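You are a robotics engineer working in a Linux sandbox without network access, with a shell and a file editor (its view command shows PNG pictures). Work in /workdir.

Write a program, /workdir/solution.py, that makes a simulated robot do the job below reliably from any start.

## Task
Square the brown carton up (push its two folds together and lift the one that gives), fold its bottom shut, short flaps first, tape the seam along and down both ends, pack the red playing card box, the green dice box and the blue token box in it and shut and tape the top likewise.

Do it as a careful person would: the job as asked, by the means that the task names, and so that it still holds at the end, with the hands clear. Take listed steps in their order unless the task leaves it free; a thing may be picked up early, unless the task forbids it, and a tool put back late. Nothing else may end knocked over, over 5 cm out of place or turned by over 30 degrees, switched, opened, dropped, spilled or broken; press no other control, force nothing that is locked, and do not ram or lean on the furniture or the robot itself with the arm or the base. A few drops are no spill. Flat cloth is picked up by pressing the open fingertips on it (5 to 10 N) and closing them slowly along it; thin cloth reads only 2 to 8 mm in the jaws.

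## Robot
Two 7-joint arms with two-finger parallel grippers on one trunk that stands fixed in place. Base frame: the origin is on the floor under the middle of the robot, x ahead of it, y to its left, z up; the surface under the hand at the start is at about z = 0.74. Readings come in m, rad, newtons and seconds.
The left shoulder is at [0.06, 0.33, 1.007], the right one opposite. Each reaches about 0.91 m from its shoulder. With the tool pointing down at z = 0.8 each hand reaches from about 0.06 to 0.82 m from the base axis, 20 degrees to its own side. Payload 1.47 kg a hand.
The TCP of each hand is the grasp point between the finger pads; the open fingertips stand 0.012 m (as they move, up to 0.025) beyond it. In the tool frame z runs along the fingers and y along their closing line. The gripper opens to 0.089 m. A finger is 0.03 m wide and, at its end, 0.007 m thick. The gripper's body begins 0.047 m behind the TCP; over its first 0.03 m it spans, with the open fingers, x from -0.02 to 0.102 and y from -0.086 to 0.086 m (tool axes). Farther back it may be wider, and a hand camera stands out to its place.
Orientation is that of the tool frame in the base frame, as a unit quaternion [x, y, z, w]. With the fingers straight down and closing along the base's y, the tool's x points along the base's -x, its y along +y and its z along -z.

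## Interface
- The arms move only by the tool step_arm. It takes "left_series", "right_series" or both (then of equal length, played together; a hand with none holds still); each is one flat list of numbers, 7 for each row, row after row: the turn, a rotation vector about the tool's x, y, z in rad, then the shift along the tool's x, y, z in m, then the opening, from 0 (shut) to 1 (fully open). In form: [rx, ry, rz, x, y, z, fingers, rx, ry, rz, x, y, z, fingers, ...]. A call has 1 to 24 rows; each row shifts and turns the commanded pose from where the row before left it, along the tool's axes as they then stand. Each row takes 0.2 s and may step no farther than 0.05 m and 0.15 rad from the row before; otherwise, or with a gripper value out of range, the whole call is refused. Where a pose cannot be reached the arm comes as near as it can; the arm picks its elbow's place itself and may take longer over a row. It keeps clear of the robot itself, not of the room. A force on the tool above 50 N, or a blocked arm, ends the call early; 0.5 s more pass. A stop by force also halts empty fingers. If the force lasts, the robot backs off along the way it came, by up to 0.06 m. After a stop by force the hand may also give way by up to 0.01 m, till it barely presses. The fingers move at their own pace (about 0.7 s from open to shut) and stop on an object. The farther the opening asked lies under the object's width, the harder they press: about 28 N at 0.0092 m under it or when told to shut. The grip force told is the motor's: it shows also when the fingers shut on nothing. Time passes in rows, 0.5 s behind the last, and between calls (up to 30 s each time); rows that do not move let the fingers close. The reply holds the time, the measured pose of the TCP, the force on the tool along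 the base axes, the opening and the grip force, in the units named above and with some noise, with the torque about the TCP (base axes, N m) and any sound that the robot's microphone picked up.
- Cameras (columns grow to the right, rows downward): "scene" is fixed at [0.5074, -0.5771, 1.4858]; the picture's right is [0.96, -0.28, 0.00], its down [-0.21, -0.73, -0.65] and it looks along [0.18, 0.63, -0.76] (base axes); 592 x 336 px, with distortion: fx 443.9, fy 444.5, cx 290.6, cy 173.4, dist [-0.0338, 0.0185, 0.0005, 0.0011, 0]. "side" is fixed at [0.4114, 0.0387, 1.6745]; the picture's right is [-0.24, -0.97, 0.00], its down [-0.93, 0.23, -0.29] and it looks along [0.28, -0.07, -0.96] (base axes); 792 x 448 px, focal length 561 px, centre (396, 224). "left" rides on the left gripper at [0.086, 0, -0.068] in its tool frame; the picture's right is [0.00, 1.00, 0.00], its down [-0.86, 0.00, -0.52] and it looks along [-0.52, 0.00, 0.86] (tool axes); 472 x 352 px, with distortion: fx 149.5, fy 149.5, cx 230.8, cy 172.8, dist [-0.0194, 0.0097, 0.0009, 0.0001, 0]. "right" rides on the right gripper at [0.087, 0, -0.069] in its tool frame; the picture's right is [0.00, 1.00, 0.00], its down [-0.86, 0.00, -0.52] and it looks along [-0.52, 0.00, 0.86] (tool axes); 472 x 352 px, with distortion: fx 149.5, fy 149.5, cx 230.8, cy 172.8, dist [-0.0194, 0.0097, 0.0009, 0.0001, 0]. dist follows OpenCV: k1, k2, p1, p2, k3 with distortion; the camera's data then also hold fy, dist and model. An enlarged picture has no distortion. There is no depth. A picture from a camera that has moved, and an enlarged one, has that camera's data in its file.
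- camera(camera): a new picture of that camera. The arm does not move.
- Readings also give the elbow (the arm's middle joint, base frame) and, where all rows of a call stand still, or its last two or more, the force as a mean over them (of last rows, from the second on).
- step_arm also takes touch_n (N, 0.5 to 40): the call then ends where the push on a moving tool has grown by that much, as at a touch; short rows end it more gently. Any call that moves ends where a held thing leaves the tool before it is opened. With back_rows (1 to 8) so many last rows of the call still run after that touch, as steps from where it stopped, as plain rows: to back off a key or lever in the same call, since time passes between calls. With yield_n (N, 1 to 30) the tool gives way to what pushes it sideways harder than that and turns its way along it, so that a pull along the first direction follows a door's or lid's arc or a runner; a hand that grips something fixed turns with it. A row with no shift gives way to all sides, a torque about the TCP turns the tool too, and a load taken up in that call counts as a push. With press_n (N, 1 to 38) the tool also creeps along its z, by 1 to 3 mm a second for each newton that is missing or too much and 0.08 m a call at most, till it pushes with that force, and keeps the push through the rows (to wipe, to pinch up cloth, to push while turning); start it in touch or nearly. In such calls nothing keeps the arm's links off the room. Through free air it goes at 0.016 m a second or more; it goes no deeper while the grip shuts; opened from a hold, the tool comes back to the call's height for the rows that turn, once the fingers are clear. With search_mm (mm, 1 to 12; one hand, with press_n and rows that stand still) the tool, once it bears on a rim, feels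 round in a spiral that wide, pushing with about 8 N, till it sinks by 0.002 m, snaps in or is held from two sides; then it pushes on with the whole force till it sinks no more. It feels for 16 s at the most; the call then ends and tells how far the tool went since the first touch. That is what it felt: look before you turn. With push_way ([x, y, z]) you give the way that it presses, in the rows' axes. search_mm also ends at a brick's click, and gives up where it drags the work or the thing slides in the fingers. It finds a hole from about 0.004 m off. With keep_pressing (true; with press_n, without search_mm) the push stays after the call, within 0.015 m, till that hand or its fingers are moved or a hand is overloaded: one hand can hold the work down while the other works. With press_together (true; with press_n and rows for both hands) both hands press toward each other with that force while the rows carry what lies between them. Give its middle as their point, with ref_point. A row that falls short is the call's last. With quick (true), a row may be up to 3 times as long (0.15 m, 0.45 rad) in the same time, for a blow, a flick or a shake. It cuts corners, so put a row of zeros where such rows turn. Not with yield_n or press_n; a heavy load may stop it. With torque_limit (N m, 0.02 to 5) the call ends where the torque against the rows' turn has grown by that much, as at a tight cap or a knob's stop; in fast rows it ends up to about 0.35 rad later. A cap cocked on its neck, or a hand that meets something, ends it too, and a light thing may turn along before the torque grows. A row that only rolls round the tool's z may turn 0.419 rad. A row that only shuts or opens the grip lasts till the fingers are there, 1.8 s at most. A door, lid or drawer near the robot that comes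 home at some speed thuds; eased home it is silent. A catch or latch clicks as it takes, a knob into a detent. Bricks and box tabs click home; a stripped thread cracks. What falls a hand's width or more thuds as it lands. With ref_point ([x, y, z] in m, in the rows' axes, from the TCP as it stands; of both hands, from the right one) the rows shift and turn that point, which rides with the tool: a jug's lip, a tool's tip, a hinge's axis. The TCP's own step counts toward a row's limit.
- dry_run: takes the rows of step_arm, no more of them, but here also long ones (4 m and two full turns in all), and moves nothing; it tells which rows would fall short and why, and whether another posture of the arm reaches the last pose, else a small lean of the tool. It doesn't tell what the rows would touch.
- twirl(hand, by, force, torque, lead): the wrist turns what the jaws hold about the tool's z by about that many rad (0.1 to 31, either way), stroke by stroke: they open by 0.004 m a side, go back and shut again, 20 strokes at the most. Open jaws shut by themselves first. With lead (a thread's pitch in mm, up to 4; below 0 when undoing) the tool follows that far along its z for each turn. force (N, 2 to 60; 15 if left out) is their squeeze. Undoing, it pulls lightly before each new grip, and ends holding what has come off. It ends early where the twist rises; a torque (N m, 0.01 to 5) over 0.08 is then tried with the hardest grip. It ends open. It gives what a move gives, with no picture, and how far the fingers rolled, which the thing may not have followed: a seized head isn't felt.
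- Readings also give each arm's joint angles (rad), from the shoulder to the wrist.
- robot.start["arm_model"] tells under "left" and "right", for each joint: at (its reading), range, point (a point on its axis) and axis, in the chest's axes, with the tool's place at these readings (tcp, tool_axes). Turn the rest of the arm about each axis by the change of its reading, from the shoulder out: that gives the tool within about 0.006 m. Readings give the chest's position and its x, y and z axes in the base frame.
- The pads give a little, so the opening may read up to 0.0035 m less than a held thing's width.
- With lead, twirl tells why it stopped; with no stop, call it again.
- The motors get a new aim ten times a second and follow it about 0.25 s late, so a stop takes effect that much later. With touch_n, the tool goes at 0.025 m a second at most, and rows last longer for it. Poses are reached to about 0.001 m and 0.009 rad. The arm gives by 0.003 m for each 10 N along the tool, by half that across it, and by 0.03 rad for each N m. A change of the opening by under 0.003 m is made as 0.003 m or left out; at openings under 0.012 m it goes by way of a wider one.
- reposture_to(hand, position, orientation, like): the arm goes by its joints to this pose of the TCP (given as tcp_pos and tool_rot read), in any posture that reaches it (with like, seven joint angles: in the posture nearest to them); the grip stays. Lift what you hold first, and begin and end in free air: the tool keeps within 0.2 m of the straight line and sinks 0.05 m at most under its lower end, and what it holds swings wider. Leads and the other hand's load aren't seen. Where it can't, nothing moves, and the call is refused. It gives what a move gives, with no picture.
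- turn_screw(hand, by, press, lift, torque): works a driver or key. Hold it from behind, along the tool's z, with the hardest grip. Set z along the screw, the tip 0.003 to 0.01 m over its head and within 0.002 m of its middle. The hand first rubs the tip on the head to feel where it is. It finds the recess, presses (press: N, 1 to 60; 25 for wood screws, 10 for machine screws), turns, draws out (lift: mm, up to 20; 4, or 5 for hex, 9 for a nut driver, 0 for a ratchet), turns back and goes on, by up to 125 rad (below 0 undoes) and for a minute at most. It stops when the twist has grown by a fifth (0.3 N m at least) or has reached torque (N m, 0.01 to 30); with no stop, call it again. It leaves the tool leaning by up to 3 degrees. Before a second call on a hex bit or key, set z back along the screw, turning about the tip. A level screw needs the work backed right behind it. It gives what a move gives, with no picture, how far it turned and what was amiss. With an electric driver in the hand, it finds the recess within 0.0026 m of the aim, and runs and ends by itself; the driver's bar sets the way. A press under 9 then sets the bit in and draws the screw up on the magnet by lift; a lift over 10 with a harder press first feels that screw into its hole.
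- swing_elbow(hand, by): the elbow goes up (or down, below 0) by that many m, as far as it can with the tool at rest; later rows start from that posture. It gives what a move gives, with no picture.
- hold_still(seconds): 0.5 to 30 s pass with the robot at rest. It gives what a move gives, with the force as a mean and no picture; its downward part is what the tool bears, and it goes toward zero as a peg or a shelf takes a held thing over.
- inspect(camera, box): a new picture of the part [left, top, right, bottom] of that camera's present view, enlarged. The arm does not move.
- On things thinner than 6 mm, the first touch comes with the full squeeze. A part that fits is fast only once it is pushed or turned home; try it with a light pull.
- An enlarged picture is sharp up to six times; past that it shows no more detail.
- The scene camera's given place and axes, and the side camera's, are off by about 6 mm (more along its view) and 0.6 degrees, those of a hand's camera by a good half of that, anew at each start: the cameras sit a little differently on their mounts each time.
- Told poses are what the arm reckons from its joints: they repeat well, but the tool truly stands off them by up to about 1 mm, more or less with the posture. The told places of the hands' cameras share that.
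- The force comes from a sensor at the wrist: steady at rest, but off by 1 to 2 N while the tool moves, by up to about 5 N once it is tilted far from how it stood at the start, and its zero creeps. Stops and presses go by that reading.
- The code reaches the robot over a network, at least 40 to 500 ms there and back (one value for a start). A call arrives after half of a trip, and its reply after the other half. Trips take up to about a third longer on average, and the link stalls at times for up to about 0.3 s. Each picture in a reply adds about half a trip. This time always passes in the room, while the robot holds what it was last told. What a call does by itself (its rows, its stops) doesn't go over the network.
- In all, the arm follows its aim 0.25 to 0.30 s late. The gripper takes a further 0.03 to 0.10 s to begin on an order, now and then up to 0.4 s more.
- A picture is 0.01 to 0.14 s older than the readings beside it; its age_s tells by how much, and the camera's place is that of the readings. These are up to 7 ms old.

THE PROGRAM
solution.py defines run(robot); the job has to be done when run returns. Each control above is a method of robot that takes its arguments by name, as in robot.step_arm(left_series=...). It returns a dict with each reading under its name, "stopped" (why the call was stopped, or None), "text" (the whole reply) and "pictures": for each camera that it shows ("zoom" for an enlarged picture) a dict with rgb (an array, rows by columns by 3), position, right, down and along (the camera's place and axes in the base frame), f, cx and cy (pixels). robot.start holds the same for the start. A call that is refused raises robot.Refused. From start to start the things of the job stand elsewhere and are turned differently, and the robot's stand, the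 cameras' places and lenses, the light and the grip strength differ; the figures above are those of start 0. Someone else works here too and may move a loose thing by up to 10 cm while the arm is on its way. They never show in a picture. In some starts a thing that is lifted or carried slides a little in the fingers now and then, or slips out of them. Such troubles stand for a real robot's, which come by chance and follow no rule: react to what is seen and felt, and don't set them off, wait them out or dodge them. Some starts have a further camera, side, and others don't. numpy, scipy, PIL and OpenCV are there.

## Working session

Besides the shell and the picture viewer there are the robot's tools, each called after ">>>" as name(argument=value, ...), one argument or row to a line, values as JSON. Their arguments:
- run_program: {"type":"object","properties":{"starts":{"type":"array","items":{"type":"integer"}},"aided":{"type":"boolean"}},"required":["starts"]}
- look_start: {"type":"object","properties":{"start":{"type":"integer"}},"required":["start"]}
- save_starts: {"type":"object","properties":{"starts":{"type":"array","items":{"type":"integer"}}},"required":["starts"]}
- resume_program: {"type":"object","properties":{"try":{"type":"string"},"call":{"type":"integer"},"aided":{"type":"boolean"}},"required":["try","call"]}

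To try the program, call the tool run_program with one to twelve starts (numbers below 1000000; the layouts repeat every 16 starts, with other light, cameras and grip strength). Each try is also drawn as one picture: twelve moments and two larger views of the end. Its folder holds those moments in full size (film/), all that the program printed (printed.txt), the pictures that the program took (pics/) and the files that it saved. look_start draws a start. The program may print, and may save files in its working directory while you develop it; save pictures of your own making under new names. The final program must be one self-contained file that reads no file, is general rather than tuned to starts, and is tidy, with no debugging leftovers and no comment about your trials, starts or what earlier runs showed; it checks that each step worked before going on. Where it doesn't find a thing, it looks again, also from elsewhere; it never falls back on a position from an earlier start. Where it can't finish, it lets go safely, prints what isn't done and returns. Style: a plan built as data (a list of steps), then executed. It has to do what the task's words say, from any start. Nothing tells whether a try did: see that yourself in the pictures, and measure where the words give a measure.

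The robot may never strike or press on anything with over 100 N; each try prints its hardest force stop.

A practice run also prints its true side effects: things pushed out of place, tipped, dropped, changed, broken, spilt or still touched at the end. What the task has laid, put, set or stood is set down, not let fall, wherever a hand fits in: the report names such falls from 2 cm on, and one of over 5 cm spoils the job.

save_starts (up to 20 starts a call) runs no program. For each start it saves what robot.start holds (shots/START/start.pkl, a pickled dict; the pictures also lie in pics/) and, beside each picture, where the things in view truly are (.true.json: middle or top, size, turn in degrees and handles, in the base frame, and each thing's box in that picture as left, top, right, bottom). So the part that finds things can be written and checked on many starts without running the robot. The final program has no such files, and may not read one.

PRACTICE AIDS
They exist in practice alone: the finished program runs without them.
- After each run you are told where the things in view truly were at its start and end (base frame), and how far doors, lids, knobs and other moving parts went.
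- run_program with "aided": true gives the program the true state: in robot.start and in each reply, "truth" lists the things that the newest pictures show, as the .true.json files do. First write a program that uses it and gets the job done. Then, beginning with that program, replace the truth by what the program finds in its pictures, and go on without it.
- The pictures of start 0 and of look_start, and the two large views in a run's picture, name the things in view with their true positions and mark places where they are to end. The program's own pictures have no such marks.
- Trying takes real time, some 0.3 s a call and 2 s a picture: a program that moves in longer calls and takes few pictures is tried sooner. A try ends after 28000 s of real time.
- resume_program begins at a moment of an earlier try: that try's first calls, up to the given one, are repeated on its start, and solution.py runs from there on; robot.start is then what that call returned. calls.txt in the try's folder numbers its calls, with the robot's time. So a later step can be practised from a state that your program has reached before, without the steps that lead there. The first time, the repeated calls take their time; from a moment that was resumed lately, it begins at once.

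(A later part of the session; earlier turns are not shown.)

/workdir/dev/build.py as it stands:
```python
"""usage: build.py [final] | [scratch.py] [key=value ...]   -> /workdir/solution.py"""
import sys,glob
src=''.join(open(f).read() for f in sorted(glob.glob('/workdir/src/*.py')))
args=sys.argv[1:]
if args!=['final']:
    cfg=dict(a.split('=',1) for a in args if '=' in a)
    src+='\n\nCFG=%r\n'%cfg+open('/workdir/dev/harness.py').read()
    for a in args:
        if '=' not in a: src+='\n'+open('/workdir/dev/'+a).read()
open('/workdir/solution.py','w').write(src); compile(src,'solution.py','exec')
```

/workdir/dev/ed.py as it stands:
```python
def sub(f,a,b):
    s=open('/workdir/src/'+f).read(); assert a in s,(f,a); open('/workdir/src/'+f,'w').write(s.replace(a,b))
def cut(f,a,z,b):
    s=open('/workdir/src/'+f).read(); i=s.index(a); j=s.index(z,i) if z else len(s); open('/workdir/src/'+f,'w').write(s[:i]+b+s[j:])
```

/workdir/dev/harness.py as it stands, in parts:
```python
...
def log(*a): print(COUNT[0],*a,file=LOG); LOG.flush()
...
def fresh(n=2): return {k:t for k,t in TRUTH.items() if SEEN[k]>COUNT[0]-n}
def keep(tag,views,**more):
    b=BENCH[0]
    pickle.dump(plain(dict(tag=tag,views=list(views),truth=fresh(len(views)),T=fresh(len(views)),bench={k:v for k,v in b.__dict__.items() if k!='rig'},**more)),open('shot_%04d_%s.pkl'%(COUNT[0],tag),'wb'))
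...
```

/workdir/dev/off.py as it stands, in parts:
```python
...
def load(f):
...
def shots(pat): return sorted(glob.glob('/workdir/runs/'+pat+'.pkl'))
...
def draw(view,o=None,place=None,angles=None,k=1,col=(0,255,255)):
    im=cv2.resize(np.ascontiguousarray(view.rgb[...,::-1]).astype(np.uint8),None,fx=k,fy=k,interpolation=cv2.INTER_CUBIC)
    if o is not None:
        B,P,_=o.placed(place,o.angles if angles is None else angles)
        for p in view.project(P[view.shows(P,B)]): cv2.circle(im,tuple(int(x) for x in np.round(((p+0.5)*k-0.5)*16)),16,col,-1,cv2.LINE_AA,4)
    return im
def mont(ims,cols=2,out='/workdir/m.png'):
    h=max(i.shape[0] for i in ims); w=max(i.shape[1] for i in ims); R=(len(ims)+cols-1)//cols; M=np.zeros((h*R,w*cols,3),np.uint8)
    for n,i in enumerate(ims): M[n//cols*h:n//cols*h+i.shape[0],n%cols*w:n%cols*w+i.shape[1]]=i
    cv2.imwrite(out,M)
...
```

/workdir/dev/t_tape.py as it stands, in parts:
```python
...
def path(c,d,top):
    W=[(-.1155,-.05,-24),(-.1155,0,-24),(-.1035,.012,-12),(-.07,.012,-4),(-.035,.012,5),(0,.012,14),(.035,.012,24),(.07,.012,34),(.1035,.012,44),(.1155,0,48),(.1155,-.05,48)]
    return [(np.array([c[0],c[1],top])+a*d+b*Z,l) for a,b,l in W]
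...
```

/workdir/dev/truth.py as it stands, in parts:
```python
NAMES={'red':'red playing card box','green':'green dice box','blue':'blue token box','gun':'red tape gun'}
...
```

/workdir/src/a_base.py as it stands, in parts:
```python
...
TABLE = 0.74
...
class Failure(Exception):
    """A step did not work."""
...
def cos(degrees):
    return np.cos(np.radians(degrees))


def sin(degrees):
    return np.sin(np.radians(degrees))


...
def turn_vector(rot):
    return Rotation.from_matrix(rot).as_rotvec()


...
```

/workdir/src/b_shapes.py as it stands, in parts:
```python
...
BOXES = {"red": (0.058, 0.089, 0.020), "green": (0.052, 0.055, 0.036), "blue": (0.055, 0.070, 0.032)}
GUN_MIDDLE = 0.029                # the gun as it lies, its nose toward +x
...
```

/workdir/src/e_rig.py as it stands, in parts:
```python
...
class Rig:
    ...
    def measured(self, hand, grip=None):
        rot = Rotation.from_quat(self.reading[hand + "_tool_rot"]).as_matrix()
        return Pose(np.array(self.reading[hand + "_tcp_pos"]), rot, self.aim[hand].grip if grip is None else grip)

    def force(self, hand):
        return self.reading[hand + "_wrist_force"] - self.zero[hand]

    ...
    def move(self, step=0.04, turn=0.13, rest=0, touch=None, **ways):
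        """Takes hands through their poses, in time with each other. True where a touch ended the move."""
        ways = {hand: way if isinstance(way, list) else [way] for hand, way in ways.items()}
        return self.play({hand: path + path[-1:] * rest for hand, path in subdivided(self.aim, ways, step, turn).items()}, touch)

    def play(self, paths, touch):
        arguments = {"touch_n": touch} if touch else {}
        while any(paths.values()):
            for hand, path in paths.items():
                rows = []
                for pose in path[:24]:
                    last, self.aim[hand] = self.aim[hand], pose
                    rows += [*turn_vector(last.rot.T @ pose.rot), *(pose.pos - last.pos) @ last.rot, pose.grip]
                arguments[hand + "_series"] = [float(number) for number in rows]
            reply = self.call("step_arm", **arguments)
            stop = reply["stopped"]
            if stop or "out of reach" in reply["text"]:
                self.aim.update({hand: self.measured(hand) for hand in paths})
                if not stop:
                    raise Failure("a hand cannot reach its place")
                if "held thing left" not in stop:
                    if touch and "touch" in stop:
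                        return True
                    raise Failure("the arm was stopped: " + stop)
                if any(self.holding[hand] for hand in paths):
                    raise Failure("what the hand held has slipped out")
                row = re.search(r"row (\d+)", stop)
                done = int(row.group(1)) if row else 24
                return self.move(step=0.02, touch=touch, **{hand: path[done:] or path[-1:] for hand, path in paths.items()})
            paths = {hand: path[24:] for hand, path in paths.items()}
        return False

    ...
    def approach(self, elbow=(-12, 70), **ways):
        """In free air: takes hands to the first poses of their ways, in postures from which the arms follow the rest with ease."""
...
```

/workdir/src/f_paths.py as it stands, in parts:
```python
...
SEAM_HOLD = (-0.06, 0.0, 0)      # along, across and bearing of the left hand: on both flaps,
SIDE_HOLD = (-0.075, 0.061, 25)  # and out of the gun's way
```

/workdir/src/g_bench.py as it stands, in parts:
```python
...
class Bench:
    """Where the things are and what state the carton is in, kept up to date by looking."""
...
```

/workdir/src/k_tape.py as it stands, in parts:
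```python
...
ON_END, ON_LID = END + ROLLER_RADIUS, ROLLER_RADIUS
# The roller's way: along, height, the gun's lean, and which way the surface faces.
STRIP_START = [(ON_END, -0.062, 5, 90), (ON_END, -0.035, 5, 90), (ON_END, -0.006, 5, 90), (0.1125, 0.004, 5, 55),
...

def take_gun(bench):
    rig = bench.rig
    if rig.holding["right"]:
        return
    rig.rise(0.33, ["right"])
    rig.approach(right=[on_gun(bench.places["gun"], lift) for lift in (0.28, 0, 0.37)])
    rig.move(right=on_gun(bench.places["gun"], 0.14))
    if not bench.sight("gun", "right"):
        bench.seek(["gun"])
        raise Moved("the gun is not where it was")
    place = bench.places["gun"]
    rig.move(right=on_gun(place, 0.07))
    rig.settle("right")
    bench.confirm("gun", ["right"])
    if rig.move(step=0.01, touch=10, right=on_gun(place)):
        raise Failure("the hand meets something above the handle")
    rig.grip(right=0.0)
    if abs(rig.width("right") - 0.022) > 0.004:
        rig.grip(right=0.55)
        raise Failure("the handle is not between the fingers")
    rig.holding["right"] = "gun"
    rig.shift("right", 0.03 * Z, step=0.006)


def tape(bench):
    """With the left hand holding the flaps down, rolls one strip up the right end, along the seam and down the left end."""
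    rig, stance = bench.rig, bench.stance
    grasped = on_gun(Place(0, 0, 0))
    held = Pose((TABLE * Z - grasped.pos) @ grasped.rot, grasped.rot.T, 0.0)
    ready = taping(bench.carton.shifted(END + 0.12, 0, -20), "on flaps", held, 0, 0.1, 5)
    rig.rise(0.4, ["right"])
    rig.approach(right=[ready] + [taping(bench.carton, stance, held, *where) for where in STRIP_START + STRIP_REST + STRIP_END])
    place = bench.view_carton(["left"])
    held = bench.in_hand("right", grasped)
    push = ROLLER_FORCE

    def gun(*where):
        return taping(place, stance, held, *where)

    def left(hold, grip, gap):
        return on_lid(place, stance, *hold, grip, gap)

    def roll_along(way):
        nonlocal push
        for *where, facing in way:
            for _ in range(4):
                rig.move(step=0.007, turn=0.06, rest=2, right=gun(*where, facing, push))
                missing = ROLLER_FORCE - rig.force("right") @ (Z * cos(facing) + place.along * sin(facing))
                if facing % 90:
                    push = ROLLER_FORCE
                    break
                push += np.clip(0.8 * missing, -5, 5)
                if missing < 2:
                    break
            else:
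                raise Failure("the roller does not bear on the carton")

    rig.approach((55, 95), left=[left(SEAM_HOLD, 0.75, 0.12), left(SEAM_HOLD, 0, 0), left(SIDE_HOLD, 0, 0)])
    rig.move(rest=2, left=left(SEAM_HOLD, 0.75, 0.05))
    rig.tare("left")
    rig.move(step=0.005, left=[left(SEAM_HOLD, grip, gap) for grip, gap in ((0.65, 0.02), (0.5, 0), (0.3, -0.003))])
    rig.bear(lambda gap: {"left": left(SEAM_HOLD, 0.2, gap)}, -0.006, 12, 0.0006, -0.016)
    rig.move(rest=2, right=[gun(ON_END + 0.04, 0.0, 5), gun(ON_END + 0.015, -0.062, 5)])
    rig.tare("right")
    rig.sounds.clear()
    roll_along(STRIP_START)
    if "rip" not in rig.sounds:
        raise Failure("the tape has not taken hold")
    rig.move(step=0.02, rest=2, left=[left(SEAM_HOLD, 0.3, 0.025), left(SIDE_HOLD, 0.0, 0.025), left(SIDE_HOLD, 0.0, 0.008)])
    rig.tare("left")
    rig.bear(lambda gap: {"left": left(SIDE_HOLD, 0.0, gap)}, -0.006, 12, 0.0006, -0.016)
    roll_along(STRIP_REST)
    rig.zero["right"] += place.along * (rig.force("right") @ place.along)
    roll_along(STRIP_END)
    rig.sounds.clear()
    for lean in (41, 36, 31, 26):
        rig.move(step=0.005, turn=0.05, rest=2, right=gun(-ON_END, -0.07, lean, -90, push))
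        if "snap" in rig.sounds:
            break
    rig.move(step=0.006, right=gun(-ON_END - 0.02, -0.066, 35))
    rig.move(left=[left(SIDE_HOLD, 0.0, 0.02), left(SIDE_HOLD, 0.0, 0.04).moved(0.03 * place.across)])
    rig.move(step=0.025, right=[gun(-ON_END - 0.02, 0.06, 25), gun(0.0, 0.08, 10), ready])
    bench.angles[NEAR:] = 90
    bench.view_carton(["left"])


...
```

```bash
cd /workdir; cat runs/045_start9/log.txt | grep -v stand_by | cut -c1-250
```

```text
77 resumed 1.3340_0.4757_-0.0809_1.0528_0.5135_-0.3788_1.0540.st [ 1.334   0.4757 -0.0809  1.0528  0.5135 -0.3788  1.054 ]
77 ===== 6 fold the bottom's short flaps
78 t135 fold_short_flaps>bend_flaps>view_carton L F[ 0.1 -0.1 -0.5] w88.8 e0.3 sw35 q[-0.4  1.2  2.4] R F[-0.7  0.5 -1.2] w88.8 e1.1 sw-3 q[0.3 1.4 1.1] 
80 FIT on flaps n2 at [  0.495  -0.23  -82.554] sup 0.68 {4: -1, 2: 0} ERR 0.4 0.1 0.2 z -0.2 | walls 90 flaps [0, 0, 0, 0] 1.3s
81 t138 fold_short_flaps>bend_flaps>approach L F[ 0.1  0.1 -0.3] w0.0 e0.4 sw41 q[-0.5  1.1  2.1] R F[-0.6  0.2 -1.1] w0.0 e0.8 sw0 q[0.3 1.5 1.1] 
82 t140 fold_short_flaps>bend_flaps L F[ 0.1 -0.2 -0.3] w0.0 e0.3 sw40 q[-0.6  0.9  2.2] R F[-0.6  0.4 -1.3] w0.0 e0.8 sw7 q[0.2 1.2 1.2] 
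83 t144 fold_short_flaps>bend_flaps L F[-0.9 -2.7  1.9] w0.0 e3.4 sw40 q[-0.7  1.   2.3] R F[-0.4  3.5  0.8] w0.0 e1.4 sw9 q[0.  0.9 1.4] 
84 t147 fold_short_flaps>bend_flaps L F[ 0.1  0.1 -0.9] w0.0 e1.0 sw42 q[-0.7  0.9  2.3] R F[-0.7  0.4 -1.4] w0.0 e0.4 sw0 q[0.4 1.1 1.2] 
85 t149 fold_short_flaps>bend_flaps>view_carton L F[-0.1  0.  -0.4] w0.0 e1.3 sw43 q[-0.6  1.1  2.2] R F[-0.7  0.4 -1.5] w0.0 e0.9 sw-16 q[0.6 1.4 1.1] 
86 t150 fold_short_flaps>bend_flaps>view_carton L F[-0.2  0.  -0.2] w88.3 e1.1 sw34 q[-0.4  1.2  2.4] R F[-0.5  1.1 -1.4] w88.3 e0.7 sw-2 q[0.3 1.4 1.1] 
88 FIT on flaps n2 at [  0.492  -0.228 -80.646] sup 0.67 {4: 82, 2: 85} ERR 0.5 1.5 0.3 z -0.2 | walls 87 flaps [0, 86, 0, 82] 1.3s
88 ===== 7 fold the bottom's long flaps
89 t153 fold_long_flaps>bend_flaps>view_carton L F[ 0.  -0.1 -0.9] w88.3 e1.1 sw33 q[-0.4  1.2  2.4] R F[-0.7  0.5 -1.4] w88.3 e1.3 sw-1 q[0.3 1.4 1.1] 
91 FIT on flaps n2 at [  0.492  -0.228 -80.708] sup 0.68 {1: 0, 3: 0} ERR 0.9 1.4 0.2 z -0.2 | walls 87 flaps [0, 86, 0, 82] 1.1s
92 t157 fold_long_flaps>bend_flaps>approach L F[ 0.1  0.4 -0.8] w0.0 e0.6 sw36 q[-0.5  0.8  2.4] R F[-0.4 -0.1 -1.1] w0.0 e1.1 sw33 q[0.1 1.4 1.6] 
93 t158 fold_long_flaps>bend_flaps L F[ 0.   0.2 -0.4] w0.0 e1.3 sw35 q[-0.6  0.6  2.4] R F[-0.5  0.2 -0.5] w0.0 e0.6 sw32 q[0.  1.2 1.5] 
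94 t161 fold_long_flaps>bend_flaps L F[-4.2  0.5  5.5] w0.0 e5.4 sw39 q[-0.7  0.6  2.3] R F[3.5 1.  5.1] w0.0 e4.2 sw26 q[0.2 1.  1.4] 
95 t163 fold_long_flaps>bend_flaps L F[ 0.2 -0.2 -0.7] w0.0 e0.5 sw38 q[-0.7  0.6  2.4] R F[-0.2  0.2 -1. ] w0.0 e0.6 sw29 q[0.1 1.1 1.5] 
96 t164 fold_long_flaps>bend_flaps>view_carton L F[ 0.2 -0.2 -0.5] w0.0 e1.2 sw37 q[-0.6  0.7  2.4] R F[-0.3  0.3 -0.9] w0.0 e0.5 sw27 q[0.1 1.2 1.5] 
97 t166 fold_long_flaps>bend_flaps>view_carton L F[ 0.   0.  -0.3] w88.8 e0.7 sw32 q[-0.4  1.1  2.4] R F[-0.8  1.1 -1.2] w88.8 e1.1 sw8 q[0.1 1.4 1.2] 
99 FIT on flaps n2 at [  0.492  -0.225 -80.872] sup 0.72 {1: 41, 3: 43} ERR 0.8 -0.1 0.0 z -0.2 | walls 88 flaps [41, 88, 43, 87] 1.1s
99 ===== 8 take the tape gun
100 t168 take_gun>rise R F[-1.4  0.4 -1.3] w88.8 e1.8 sw8 q[0.1 1.5 1.2] 
101 t171 take_gun>approach>reposture R F[-1.3  2.2 -1.5] w88.8 e172.7 sw-0 q[ 0.1  0.2 -0.2] 
102 t172 take_gun>approach R F[-1.4  1.9 -1.5] w48.8 e0.4 sw-0 q[ 0.1  0.2 -0.2] 
103 t174 take_gun R F[-1.4  2.2 -1. ] w48.8 e1.7 sw6 q[ 0.5 -0.2 -0.5] 
104 SIGHT gun True [  0.72   -0.457 350.052] err -0.0 -1.9 0.1
105 t175 take_gun R F[-1.   2.3 -1.4] w48.8 e1.9 sw12 q[ 0.4 -0.4 -0.5] 
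106 SIGHT gun True [  0.72   -0.456 350.113] err -0.3 -1.2 0.1
107 t179 take_gun R F[-1.3  1.9 -1.3] w48.8 e0.8 sw17 q[ 0.3 -0.6 -0.5] 
108 t181 take_gun R F[-1.4  1.9 -0.8] w22.1 e0.8 sw17 q[ 0.3 -0.6 -0.5] 
109 t182 take_gun R F[-1.1  1.9 -5.7] w22.1 e2.2 sw15 q[ 0.3 -0.5 -0.5] 
109 ===== 9 tape the bottom
110 t185 tape>rise R F[-1.2  1.8 -6.2] w22.1 e3.3 sw-0 q[ 0.1  0.4 -0.1] 
111 t190 tape>approach R F[-1.8  2.1 -5.9] w22.1 e1.8 sw1 q[-0.3  1.2 -2.4] 
112 t192 tape>approach R F[-1.6  1.8 -5.1] w22.1 e2.1 sw14 q[-0.3  0.7 -3. ] 
114 FIT on flaps n1 at [  0.492  -0.22  -81.562] sup 0.78 {} ERR 0.7 1.2 -0.0 z -0.1 | walls 88 flaps [41, 88, 42, 87] 0.2s
116 t196 tape>approach L F[-0.2  0.4  0.1] w66.7 e0.9 sw39 q[-0.3  0.3  2.6] 
117 t198 tape L F[ 0.3  0.2 -0.2] w66.7 e0.3 sw40 q[-0.3  0.2  2.6] 
118 t202 tape L F[-0.8  1.7  5.6] w25.5 e9.2 sw40 q[-0.3  0.1  2.5] TEXT stopped in row 11 (left hand): the held thing left the tool; the commanded pose is now the measured one
119 t203 tape L F[-0.6 -0.9 10. ] w24.8 e3.7 sw40 q[-0.3  0.1  2.5] 
120 t205 tape>bear L F[-0.8  0.  12.4] w15.2 e6.0 sw40 q[-0.3  0.1  2.5] 
121 t207 tape R F[-0.6  2.1 -5.6] w22.1 e0.5 sw33 q[-0.8  0.4 -2.8] 
122 t209 tape>roll_along R F[ 0.6 -5.8  0.3] w22.1 e3.5 sw28 q[-0.9  0.4 -2.7] 
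123 t211 tape>roll_along R F[ 0.1 -6.2 -0.8] w22.3 e3.3 sw30 q[-0.8  0.5 -2.8] TEXT heard: rip
124 t213 tape>roll_along R F[ 0.5 -5.9 -0.6] w22.3 e3.3 sw32 q[-0.8  0.6 -2.8] TEXT heard: rip
125 t214 tape>roll_along R F[-0.1 -3.   1.7] w22.3 e2.4 sw33 q[-0.8  0.6 -2.8] TEXT heard: rip
126 t216 tape>roll_along R F[-0.2 -1.6  1.8] w22.1 e1.1 sw34 q[-0.7  0.6 -2.8] 
127 t217 tape>roll_along R F[-0.1 -1.1  3.7] w22.1 e1.1 sw34 q[-0.7  0.7 -2.8] 
128 t218 tape>roll_along R F[ 0.2 -1.6  6. ] w22.1 e1.9 sw34 q[-0.7  0.6 -2.8] 
129 t220 tape>roll_along R F[-0.2 -1.3  8.2] w22.1 e2.6 sw30 q[-0.7  0.7 -2.7] TEXT heard: rip
130 t222 tape>roll_along R F[-0.2 -0.9  7. ] w22.1 e2.1 sw27 q[-0.7  0.7 -2.7] TEXT heard: rip
131 t225 tape L F[-0.1  0.   0.3] w0.0 e3.9 sw63 q[-0.3  0.8  2. ] TEXT heard: rip
132 t226 tape>bear L F[-1.8  3.3 11.9] w0.0 e5.6 sw63 q[-0.3  0.8  2. ] 
133 t229 tape>roll_along R F[ 0.  -0.9  7.2] w22.1 e1.9 sw17 q[-0.8  0.7 -2.6] TEXT heard: rip
134 t231 tape>roll_along R F[-0.4 -0.6  4.3] w22.1 e1.0 sw12 q[-0.8  0.7 -2.5] TEXT heard: rip
135 t232 tape>roll_along R F[-0.3 -0.4  6.6] w22.1 e1.8 sw12 q[-0.8  0.7 -2.5] 
136 t235 tape>roll_along R F[-0.8 -0.6  6.8] w22.1 e1.6 sw4 q[-0.8  0.8 -2.4] TEXT heard: rip
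137 t238 tape>roll_along R F[-0.9 -0.3  7.5] w22.1 e1.1 sw-2 q[-0.9  1.  -2.3] TEXT heard: rip, rip
138 t240 tape>roll_along R F[-1.5 -0.3  5.8] w22.1 e0.4 sw-2 q[-1.   1.2 -2.2] TEXT heard: rip
139 t243 tape>roll_along R F[-1.3  0.3  6.7] w22.1 e0.8 sw1 q[-1.1  1.4 -2.2] TEXT heard: rip
140 t244 tape>roll_along R F[-2.2  2.1  1.5] w22.1 e1.0 sw2 q[-1.1  1.4 -2.2] 
141 t246 tape>roll_along R F[-1.9  1.8  3. ] w22.1 e0.9 sw2 q[-1.1  1.4 -2.2] 
142 t247 tape>roll_along R F[-1.7  6.8 13.2] w22.1 e7.4 sw2 q[-1.1  1.4 -2.1] 
143 t249 tape>roll_along R F[-2.   2.2  0.3] w22.1 e1.2 sw2 q[-1.1  1.4 -2.1] TEXT heard: rip
144 t250 tape>roll_along R F[-2.   4.7  0.2] w22.1 e2.7 sw2 q[-1.1  1.4 -2.1] 
145 t252 tape>roll_along R F[-2.3  5.1  0.3] w22.3 e3.0 sw2 q[-1.1  1.3 -2. ] TEXT heard: rip
146 t254 tape>roll_along R F[-2.5  2.6 -0.4] w22.3 e0.9 sw2 q[-1.1  1.3 -2. ] 
147 t255 tape>roll_along R F[-2.7  4.9 -0.2] w22.3 e3.0 sw2 q[-1.1  1.3 -2. ] TEXT heard: snap
148 t257 tape R F[-3.8  8.2  1.9] w22.3 e5.9 sw-0 q[-1.1  1.2 -2. ] 
149 t259 tape R F[-4.6  8.8  5.4] w22.3 e7.7 sw-2 q[-1.1  1.1 -2. ] 
150 t261 tape R F[-5.3 10.7  7.2] w22.3 e10.6 sw-2 q[-1.  1. -2.] 
151 t263 tape R F[-1.9  0.9  0.9] w22.1 e0.6 sw-2 q[-1.   0.9 -2.1] 
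152 t266 tape R F[-0.9 -0.2 -0.3] w22.1 e1.0 sw0 q[-1.1  1.2 -2. ] 
153 t267 tape L F[-0.2  0.4 -0.1] w0.0 e3.6 sw64 q[-0.3  0.9  2. ] 
154 t273 tape R F[-0.8 -0.1  0. ] w22.1 e0.9 sw32 q[-0.7  0.8 -2.8] 
156 FIT on flaps n1 at [  0.508  -0.238 -70.054] sup 0.43 {} ERR -65.3 -0.4 -32.3 z -0.1 | walls 88 flaps [90, 90, 90, 90] 0.2s
157 FIT on flaps n1 at [  0.574  -0.237 -37.644] sup 0.66 {} ERR 0.7 0.1 0.1 z -0.1 | walls 88 flaps [90, 90, 90, 90] 0.5s
157 ===== 10 put the gun back
157 REFUSED reposture_to it found no way there; nothing moved
158 t278 return_gun>approach>reposture R F[-0.3 -0.1  0.1] w22.1 e68.7 sw9 q[-0.3  0.6 -1.5] 
159 t282 return_gun>approach>reposture R F[-0.5 -0.3 -0.1] w22.1 e100.0 sw1 q[ 0.1  0.4 -0.1] 
160 t283 return_gun>approach R F[-0.3 -0.4  0. ] w22.1 e1.2 sw1 q[ 0.   0.4 -0.1] 
161 t285 return_gun R F[-0.6 -0.2 -0.1] w22.1 e0.8 sw17 q[ 0.7 -0.4 -0.8] 
163 t288 return_gun R F[-0.7 -0.3  0.1] w22.1 e1.1 sw28 q[ 0.4 -0.7 -0.7] 
164 t290 return_gun R F[-0.9 -0.3  1.5] w22.1 e5.3 sw30 q[ 0.4 -0.7 -0.8] TEXT stopped in row 7 (right hand): the force on the tool changed by as much as was asked; the commanded pose now lies on the row's line, as far along as the tool got
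165 t292 let_go>rise L F[ 0.9 -0.1 -0.5] w88.8 e1.0 sw32 q[-0.4  1.1  2.4] R F[-0.6 -0.9 -1.1] w22.1 e2.8 sw0 q[ 0.3  0.1 -0.4] 
```

View /workdir/runs/045_start9/film.png

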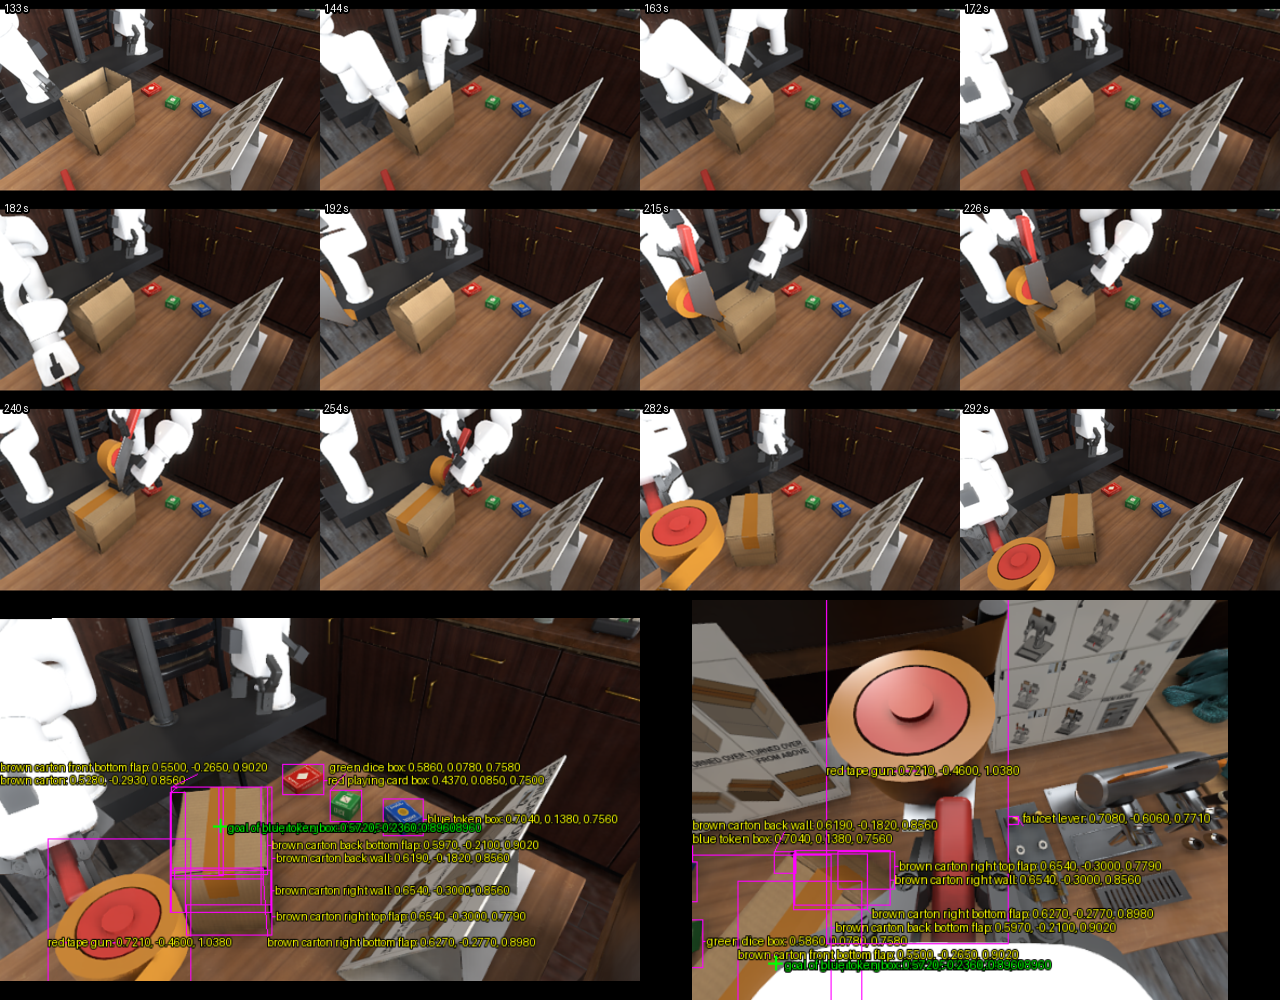

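```bash
cd /workdir/dev; cat > /tmp/t.py <<'E'
import sys; sys.path.insert(0,'/workdir/dev')
from off import *
d=load(shots('045_start9/shot_0157*')[0])
fs=sorted(glob.glob('/workdir/runs/045_start9/pics/*.png')); print([f.split('/')[-1] for f in fs])
mont([draw(d['views'][0],k=1.3)]+[cv2.resize(cv2.imread(f),None,fx=1.3,fy=1.3) for f in (fs[-4],)])
E
python /tmp/t.py
```

```text
['099_zoom.png', '101_zoom.png', '102_zoom.png', '110_zoom.png', '111_zoom.png', '114_zoom.png', '115_zoom.png', '123_zoom.png', '124_zoom.png', '130_zoom.png', '132_zoom.png', '142_zoom.png', '143_zoom.png', '190_zoom.png', '191_zoom.png', '198_zoom.png']
```

View /workdir/m.png

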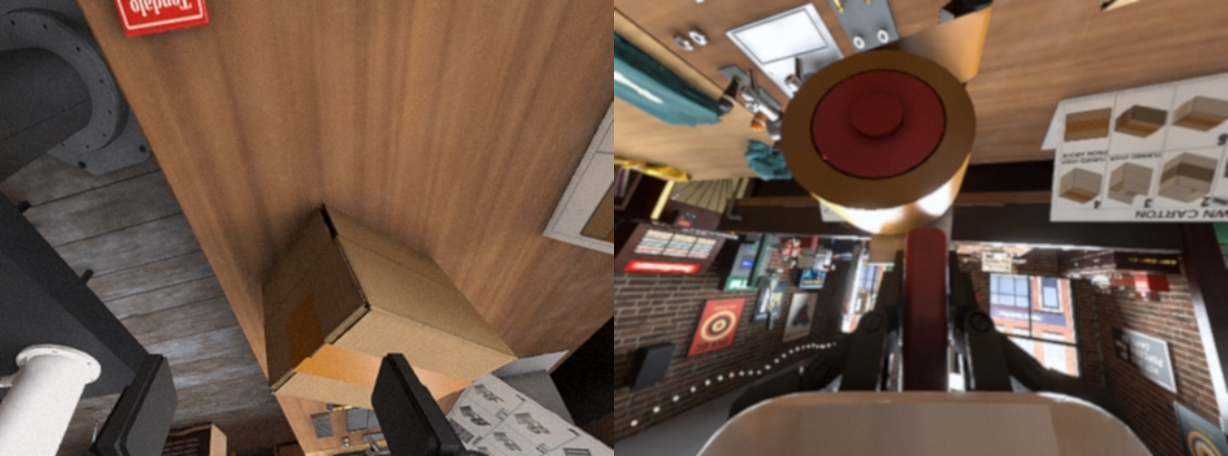

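```bash
cd /workdir/dev; cat > /tmp/e.py <<'E'
import sys; sys.path.insert(0,'/workdir/dev')
from ed import *
sub('e_rig.py','if touch and "touch" in stop:','if touch and "as much as was asked" in stop:')
sub('f_paths.py','SIDE_HOLD = (-0.075, 0.061, 25) ','SIDE_HOLD = (-0.062, 0.061, 25) ')
cut('k_tape.py','# The roller','def take_gun','''# The roller's way: along, height, the gun's lean, and which way the surface faces (None round a corner).
STRIP_START = [(ON_END, -0.066, 5, 90), (ON_END, -0.038, 5, 90), (ON_END, -0.008, 5, 90), (ON_END - 0.001, 0.001, 5, None),
               (0.108, 0.01, 5, None), (0.097, ON_LID, 5, 0), (0.07, ON_LID, 5, 0), (0.045, ON_LID, 5, 0)]
STRIP_REST = [(0.02, ON_LID, 10, 0), (-0.005, ON_LID, 12, 0), (-0.03, ON_LID, 18, 0), (-0.055, ON_LID, 28, 0),
              (-0.078, ON_LID, 38, 0), (-0.098, ON_LID, 47, 0)]
STRIP_END = [(-0.111, 0.009, 48, None), (-ON_END - 0.002, -0.002, 48, None), (-ON_END, -0.011, 48, None), (-ON_END, -0.011, 48, -90),
             (-ON_END, -0.03, 48, -90), (-ON_END, -0.05, 48, -90), (-ON_END, -0.07, 48, -90)]
ROLLER_FORCE = 6.5


''')
cut('k_tape.py','        for *where, facing in way:','    rig.approach((55, 95)','''        for *where, facing in way:
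            if facing is None:
                rig.move(step=0.007, right=gun(*where))
                push = ROLLER_FORCE
                continue
            for _ in range(4):
                rig.move(step=0.007, turn=0.06, rest=2, right=gun(*where, facing, push))
                missing = ROLLER_FORCE - rig.force("right") @ (Z * cos(facing) + place.along * sin(facing))
                push += np.clip(0.8 * missing, -5, 5)
                if missing < 2:
                    break
            else:
                raise Failure("the roller does not bear on the carton")

''')
sub('k_tape.py','held, *where) for where in STRIP_START','held, *where) for *where, _ in STRIP_START')
sub('k_tape.py','left(SEAM_HOLD, 0.2, gap)}, -0.006, 12, 0.0006, -0.016)','left(SEAM_HOLD, 0.2, gap)}, -0.008, 17, 0.0005, -0.02)')
sub('k_tape.py','left(SIDE_HOLD, 0.0, gap)}, -0.006, 12, 0.0006, -0.016)','left(SIDE_HOLD, 0.0, gap)}, -0.009, 21, 0.0005, -0.022)')
sub('k_tape.py','''    roll_along(STRIP_END)
    rig.sounds.clear()
    for lean in (41, 36, 31, 26):
        rig.move(step=0.005, turn=0.05, rest=2, right=gun(-ON_END, -0.07, lean, -90, push))
        if "snap" in rig.sounds:
            break
''','''    roll_along(STRIP_END)
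    for lean in (43, 39, 35, 31, 27):
        if "snap" not in rig.sounds:
            rig.move(step=0.005, turn=0.05, rest=2, right=gun(-ON_END, -0.07, lean, -90, push))
''')
E
python /tmp/e.py; cat >> harness.py <<'E'
_inhand=Bench.in_hand
def _inhand2(s,hand,grasped):
    name=s.rig.holding[hand]; r=None
    try: r=_inhand(s,hand,grasped); return r
    finally:
        p=s.rig.measured(hand); keep('held'+name,VIEWS[-1:],grasped=grasped); T=fresh(1).get(NAMES[name])
        if r is not None:
            c=p.pos+p.rot@(r.pos+r.rot@((GUN_MIDDLE if name=='gun' else BOXES[name][2]/2)*Z))
            log('HELD',name,'slip',np.round(1e3*(grasped.rot@r.pos+grasped.pos-TABLE*Z),1),np.round(np.degrees(turn_vector(grasped.rot@r.rot)),1),'err',np.round(1e3*(c-T['centre']),1) if T else '?')
Bench.in_hand=_inhand2
E
cd ..; python dev/build.py tries=1 stop=15
```

```text
(no output)
```

>>> resume_program(
  try="045_start9",
  call=109,
  aided=true,
)

```text
start 9: the program ran to its end; ended at 286 s after 55 calls; force stops 0; side effects: prize tape gun is still touched; picture: runs/046_start9/film.png
truly, at the start (base frame, m): brown carton middle [0.554, -0.09, 0.742], turned -97.0 degrees; red playing card box middle [0.437, 0.085, 0.75], turned 177.0 degrees; brown carton inside top [0.515, -0.085, 0.813], turned -97.0 degrees; green dice box middle [0.586, 0.078, 0.758], turned -167.0 degrees; blue token box middle [0.704, 0.138, 0.756], turned 75.0 degrees; brown carton back wall middle [0.536, -0.229, 0.751], turned to 178.0 degrees (shut 90.0, open 0.0); brown carton back bottom flap middle [0.455, -0.219, 0.751], turned to 0.0 degrees (shut 90.0, open 0.0); brown carton back top flap middle [0.616, -0.24, 0.751], turned to 0.0 degrees (shut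 90.0, open 0.0); brown carton right top flap middle [0.609, -0.269, 0.744], turned to -0.0 degrees (shut 90.0, open 0.0); brown carton left wall middle [0.558, -0.06, 0.748], turned to 2.0 degrees (shut 90.0, open 0.0); brown carton front bottom flap middle [0.473, -0.08, 0.742], turned to 0.0 degrees (shut 90.0, open 0.0); brown carton front top flap middle [0.635, -0.101, 0.742], turned to 0.0 degrees (shut 90.0, open 0.0); brown carton left bottom flap middle [0.481, -0.05, 0.748], turned to 0.0 degrees (shut 90.0, open 0.0); brown carton left top flap middle [0.635, -0.07, 0.748], turned to 0.0 degrees (shut 90.0, open 0.0); red tape gun middle [0.72, -0.455, 0.769], turned -10.0 degrees; valve spool middle [0.561, -0.615, 0.764], turned -87.0 degrees
truly, at the end (base frame, m): brown carton middle [0.423, -0.233, 0.856], turned -81.0 degrees; red playing card box middle [0.437, 0.085, 0.75], turned 177.0 degrees; brown carton inside top [0.494, -0.221, 0.896], turned -81.0 degrees; green dice box middle [0.586, 0.078, 0.758], turned -167.0 degrees; blue token box middle [0.704, 0.138, 0.756], turned 75.0 degrees; red tape gun middle [0.729, -0.462, 1.038], turned -11.0 degrees; brown carton left bottom flap middle [0.482, -0.158, 0.898], turned to 90.0 degrees (shut 90.0, open 0.0); brown carton left wall middle [0.478, -0.122, 0.856], turned to 88.5 degrees (shut 90.0, open 0.0); brown carton front bottom flap middle [0.458, -0.227, 0.902], turned to 90.3 degrees (shut 90.0, open 0.0); brown carton back bottom flap middle [0.53, -0.218, 0.902], turned to 90.3 degrees (shut 90.0, open 0.0); brown carton back wall middle [0.565, -0.213, 0.856], turned to 91.5 degrees (shut 90.0, open 0.0); brown carton right bottom flap middle [0.506, -0.288, 0.898], turned to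 90.0 degrees (shut 90.0, open 0.0); brown carton left top flap middle [0.478, -0.122, 0.779], turned to -0.0 degrees (shut 90.0, open 0.0); brown carton right wall middle [0.511, -0.323, 0.856], turned to 88.5 degrees (shut 90.0, open 0.0); faucet lever middle [0.708, -0.606, 0.771], turned -87.0 degrees; white washer middle [0.643, -0.61, 0.758], turned 93.0 degrees
truly, parts that move: brown carton back wall turns from 90 (shut) to 0 (open) degrees: 178 at the start, 90.3 to 178 on the way, 91.5 at the end; brown carton back bottom flap turns from 90 (shut) to 0 (open) degrees: 0 at the start, 0 to 90.3 on the way, 90.3 at the end; brown carton back top flap turns from 90 (shut) to 0 (open) degrees: 0 at the start, 0 to 3.8 on the way, 1.4 at the end; brown carton right top flap turns from 90 (shut) to 0 (open) degrees: -0 at the start, -0 to -0 on the way, -0 at the end; brown carton left wall turns from 90 (shut) to 0 (open) degrees: 2 at the start, 2 to 89.7 on the way, 88.5 at the end; brown carton front bottom flap turns from 90 (shut) to 0 (open) degrees: 0 at the start, 0 to 90.4 on the way, 90.3 at the end; brown carton front top flap turns from 90 (shut) to 0 (open) degrees: 0 at the start, -1.6 to 0.6 on the way, 0.3 at the end; brown carton left bottom flap turns from 90 (shut) to 0 (open) degrees: 0 at the start, 0 to 156.8 on the way, 90 at the end
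put the gun back: the arm was stopped: stopped in row 7 (right hand): the arm was blocked (hand on something outside); the commanded pose is now the measured one
GAVE UP 10 put the gun back
9@109 10@155 t 286 real 317
```

```bash
cd /workdir; cat runs/046_start9/log.txt | grep -v stand_by | cut -c1-200 | sed -n '4,8p;13,16p;33,$p'
```

```text
111 t190 tape>approach R F[-1.9  1.8 -6.1] w22.1 e1.5 sw1 q[-0.3  1.2 -2.4] 
112 t193 tape>approach R F[-1.2  2.1 -5.5] w22.1 e0.9 sw14 q[-0.3  0.7 -3. ] 
114 FIT on flaps n1 at [  0.492  -0.221 -81.46 ] sup 0.77 {} ERR 0.9 1.0 0.1 z -0.1 | walls 88 flaps [41, 88, 42, 87] 0.2s
115 HELD gun slip [ 1.8  0.8 -1. ] [ 0.  -0.   0.4] err [ 1.  -0.7 -1.6]
116 t197 tape>approach L F[ 0.   0.4 -0.5] w66.7 e1.7 sw39 q[-0.3  0.3  2.6] 
121 t206 tape>bear L F[-1.7 -0.8 17.2] w16.8 e9.7 sw40 q[-0.3  0.1  2.5] 
122 t209 tape R F[-0.9  2.  -5.6] w22.1 e1.5 sw32 q[-0.8  0.4 -2.8] 
123 t211 tape>roll_along R F[ 0.9 -6.6  0.3] w22.3 e4.0 sw27 q[-0.9  0.4 -2.7] 
124 t213 tape>roll_along R F[ 0.5 -6.4  0. ] w22.3 e3.7 sw30 q[-0.8  0.5 -2.8] TEXT heard: rip
141 t247 tape>roll_along R F[-1.3  0.3  6.5] w22.1 e0.8 sw1 q[-1.1  1.4 -2.2] TEXT heard: rip
142 t248 tape>roll_along R F[-1.1  0.3 -0.1] w22.1 e1.7 sw2 q[-1.1  1.4 -2.1] 
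143 t249 tape>roll_along R F[-1.2  0.   0.1] w22.1 e1.4 sw3 q[-1.1  1.4 -2.1] 
144 t250 tape>roll_along R F[-1.3  0.1  0. ] w22.1 e1.6 sw3 q[-1.1  1.4 -2.1] 
145 t251 tape>roll_along R F[-1.7  3.8  0. ] w22.1 e2.0 sw2 q[-1.1  1.4 -2.1] 
146 t253 tape>roll_along R F[-1.8  4.9  0. ] w22.3 e3.2 sw2 q[-1.1  1.4 -2.1] TEXT heard: rip
147 t254 tape>roll_along R F[-1.5  5.5  0.5] w22.3 e3.6 sw2 q[-1.1  1.4 -2.1] TEXT heard: rip
148 t256 tape>roll_along R F[-1.7  5.7  0.5] w22.3 e3.8 sw2 q[-1.1  1.3 -2. ] TEXT heard: rip
149 t258 tape>roll_along R F[-1.8  5.4  0.3] w22.3 e4.2 sw3 q[-1.2  1.3 -2. ] 
150 t260 tape R F[-1.8  7.6  2.1] w22.3 e6.0 sw1 q[-1.1  1.2 -2. ] TEXT heard: snap
151 t261 tape R F[-0.8 -0.2 -0.1] w22.1 e1.9 sw0 q[-1.1  1.1 -2. ] 
152 t262 tape L F[-0.1  0.2  0. ] w0.0 e4.0 sw63 q[-0.3  0.9  2. ] 
153 t268 tape R F[-0.4  0.4 -0.2] w22.1 e1.5 sw32 q[-0.7  0.8 -2.8] 
155 FIT on flaps n1 at [  0.494  -0.222 -80.422] sup 0.55 {} ERR 1.3 1.5 0.1 z -0.1 | walls 88 flaps [90, 90, 90, 90] 0.2s
155 ===== 10 put the gun back
155 REFUSED reposture_to it found no way there; nothing moved
156 t273 return_gun>approach>reposture R F[-0.4 -0.4  0.5] w22.1 e69.4 sw9 q[-0.3  0.6 -1.5] 
157 t276 return_gun>approach>reposture R F[-0.1 -0.3 -0.4] w22.1 e99.0 sw1 q[ 0.   0.4 -0.1] 
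158 t278 return_gun>approach R F[-0.4 -0.2  0. ] w22.1 e1.0 sw1 q[ 0.1  0.4 -0.1] 
159 t280 return_gun R F[-0.1  0.  -0.1] w22.1 e1.2 sw19 q[ 0.7 -0.4 -0.8] 
160 HELD gun slip [0.4 0.4 0.4] [-0.   0.6  0.2] err [ 0.5 -0.5  0.4]
161 t282 return_gun R F[-0.  -0.1 -0.1] w22.1 e0.8 sw28 q[ 0.5 -0.6 -0.8] 
162 t284 return_gun R F[-0.3 -0.1  0. ] w22.1 e19.5 sw30 q[ 0.5 -0.6 -0.8] TEXT the right wrist leant on something, up to 52 N | hardest press of base, trunk or arm so far: 52 N | stopped in row 7 (ri
163 t286 let_go>rise L F[ 0.3 -0.6 -0.5] w88.3 e0.9 sw33 q[-0.4  1.1  2.4] R F[ 0.2  0.1 -0.4] w22.1 e3.1 sw-2 q[ 0.4  0.1 -0.3] TEXT the right wrist leant on something, up to 13 N | hardest press of 
```

```bash
cd /workdir; grep -h "^162\|^163" runs/046_start9/log.txt; ls runs/046_start9/film; python - <<'E'
import pickle
s=pickle.load(open('/workdir/shots/9/start.pkl','rb'))
m=s['arm_model']['right']
for k,v in m.items(): print(k,v)
E
```

```text
162 t284 return_gun R F[-0.3 -0.1  0. ] w22.1 e19.5 sw30 q[ 0.5 -0.6 -0.8] TEXT the right wrist leant on something, up to 52 N | hardest press of base, trunk or arm so far: 52 N | stopped in row 7 (right hand): the arm was blocked (hand on something outside); the commanded pose is now the measured one
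163 t286 let_go>rise L F[ 0.3 -0.6 -0.5] w88.3 e0.9 sw33 q[-0.4  1.1  2.4] R F[ 0.2  0.1 -0.4] w22.1 e3.1 sw-2 q[ 0.4  0.1 -0.3] TEXT the right wrist leant on something, up to 13 N | hardest press of base, trunk or arm so far: 52 N
00_133s.png
01_144s.png
02_163s.png
03_172s.png
04_182s.png
05_193s.png
06_215s.png
07_227s.png
08_241s.png
09_254s.png
10_284s.png
11_286s.png
at [2.03174, -0.78802, -1.42977, 1.88757, -0.78453, 1.44513, -2.35829]
range [[-3.05433, 3.05433], [-2.02458, 2.05949], [-3.05433, 3.05433], [-0.05236, 3.15905], [-3.05433, 3.05433], [-1.65806, 3.10669], [-3.05433, 3.05433]]
point [[0.06, -0.33, 0.0], [0.06, -0.33, 0.0], [0.1524, -0.516, 0.2067], [0.1966, -0.4883, 0.2119], [0.4808, -0.2823, 0.2234], [0.4808, -0.2823, 0.2234], [0.5346, -0.2285, 0.1265]]
axis [[0.0, 0.0, 1.0], [-0.8956, -0.4448, 0.0], [0.3153, -0.6349, 0.7053], [-0.4365, 0.5629, 0.7019], [0.7026, 0.7006, -0.125], [-0.706, 0.7082, 0.0013], [-0.0006, 0.0012, -1.0]]
slides [False, False, False, False, False, False, False]
tcp [0.5345, -0.2284, -0.0233]
tool_axes [[-1.0, -0.0005, 0.0006], [-0.0005, 1.0, 0.0012], [-0.0006, 0.0012, -1.0]]
```

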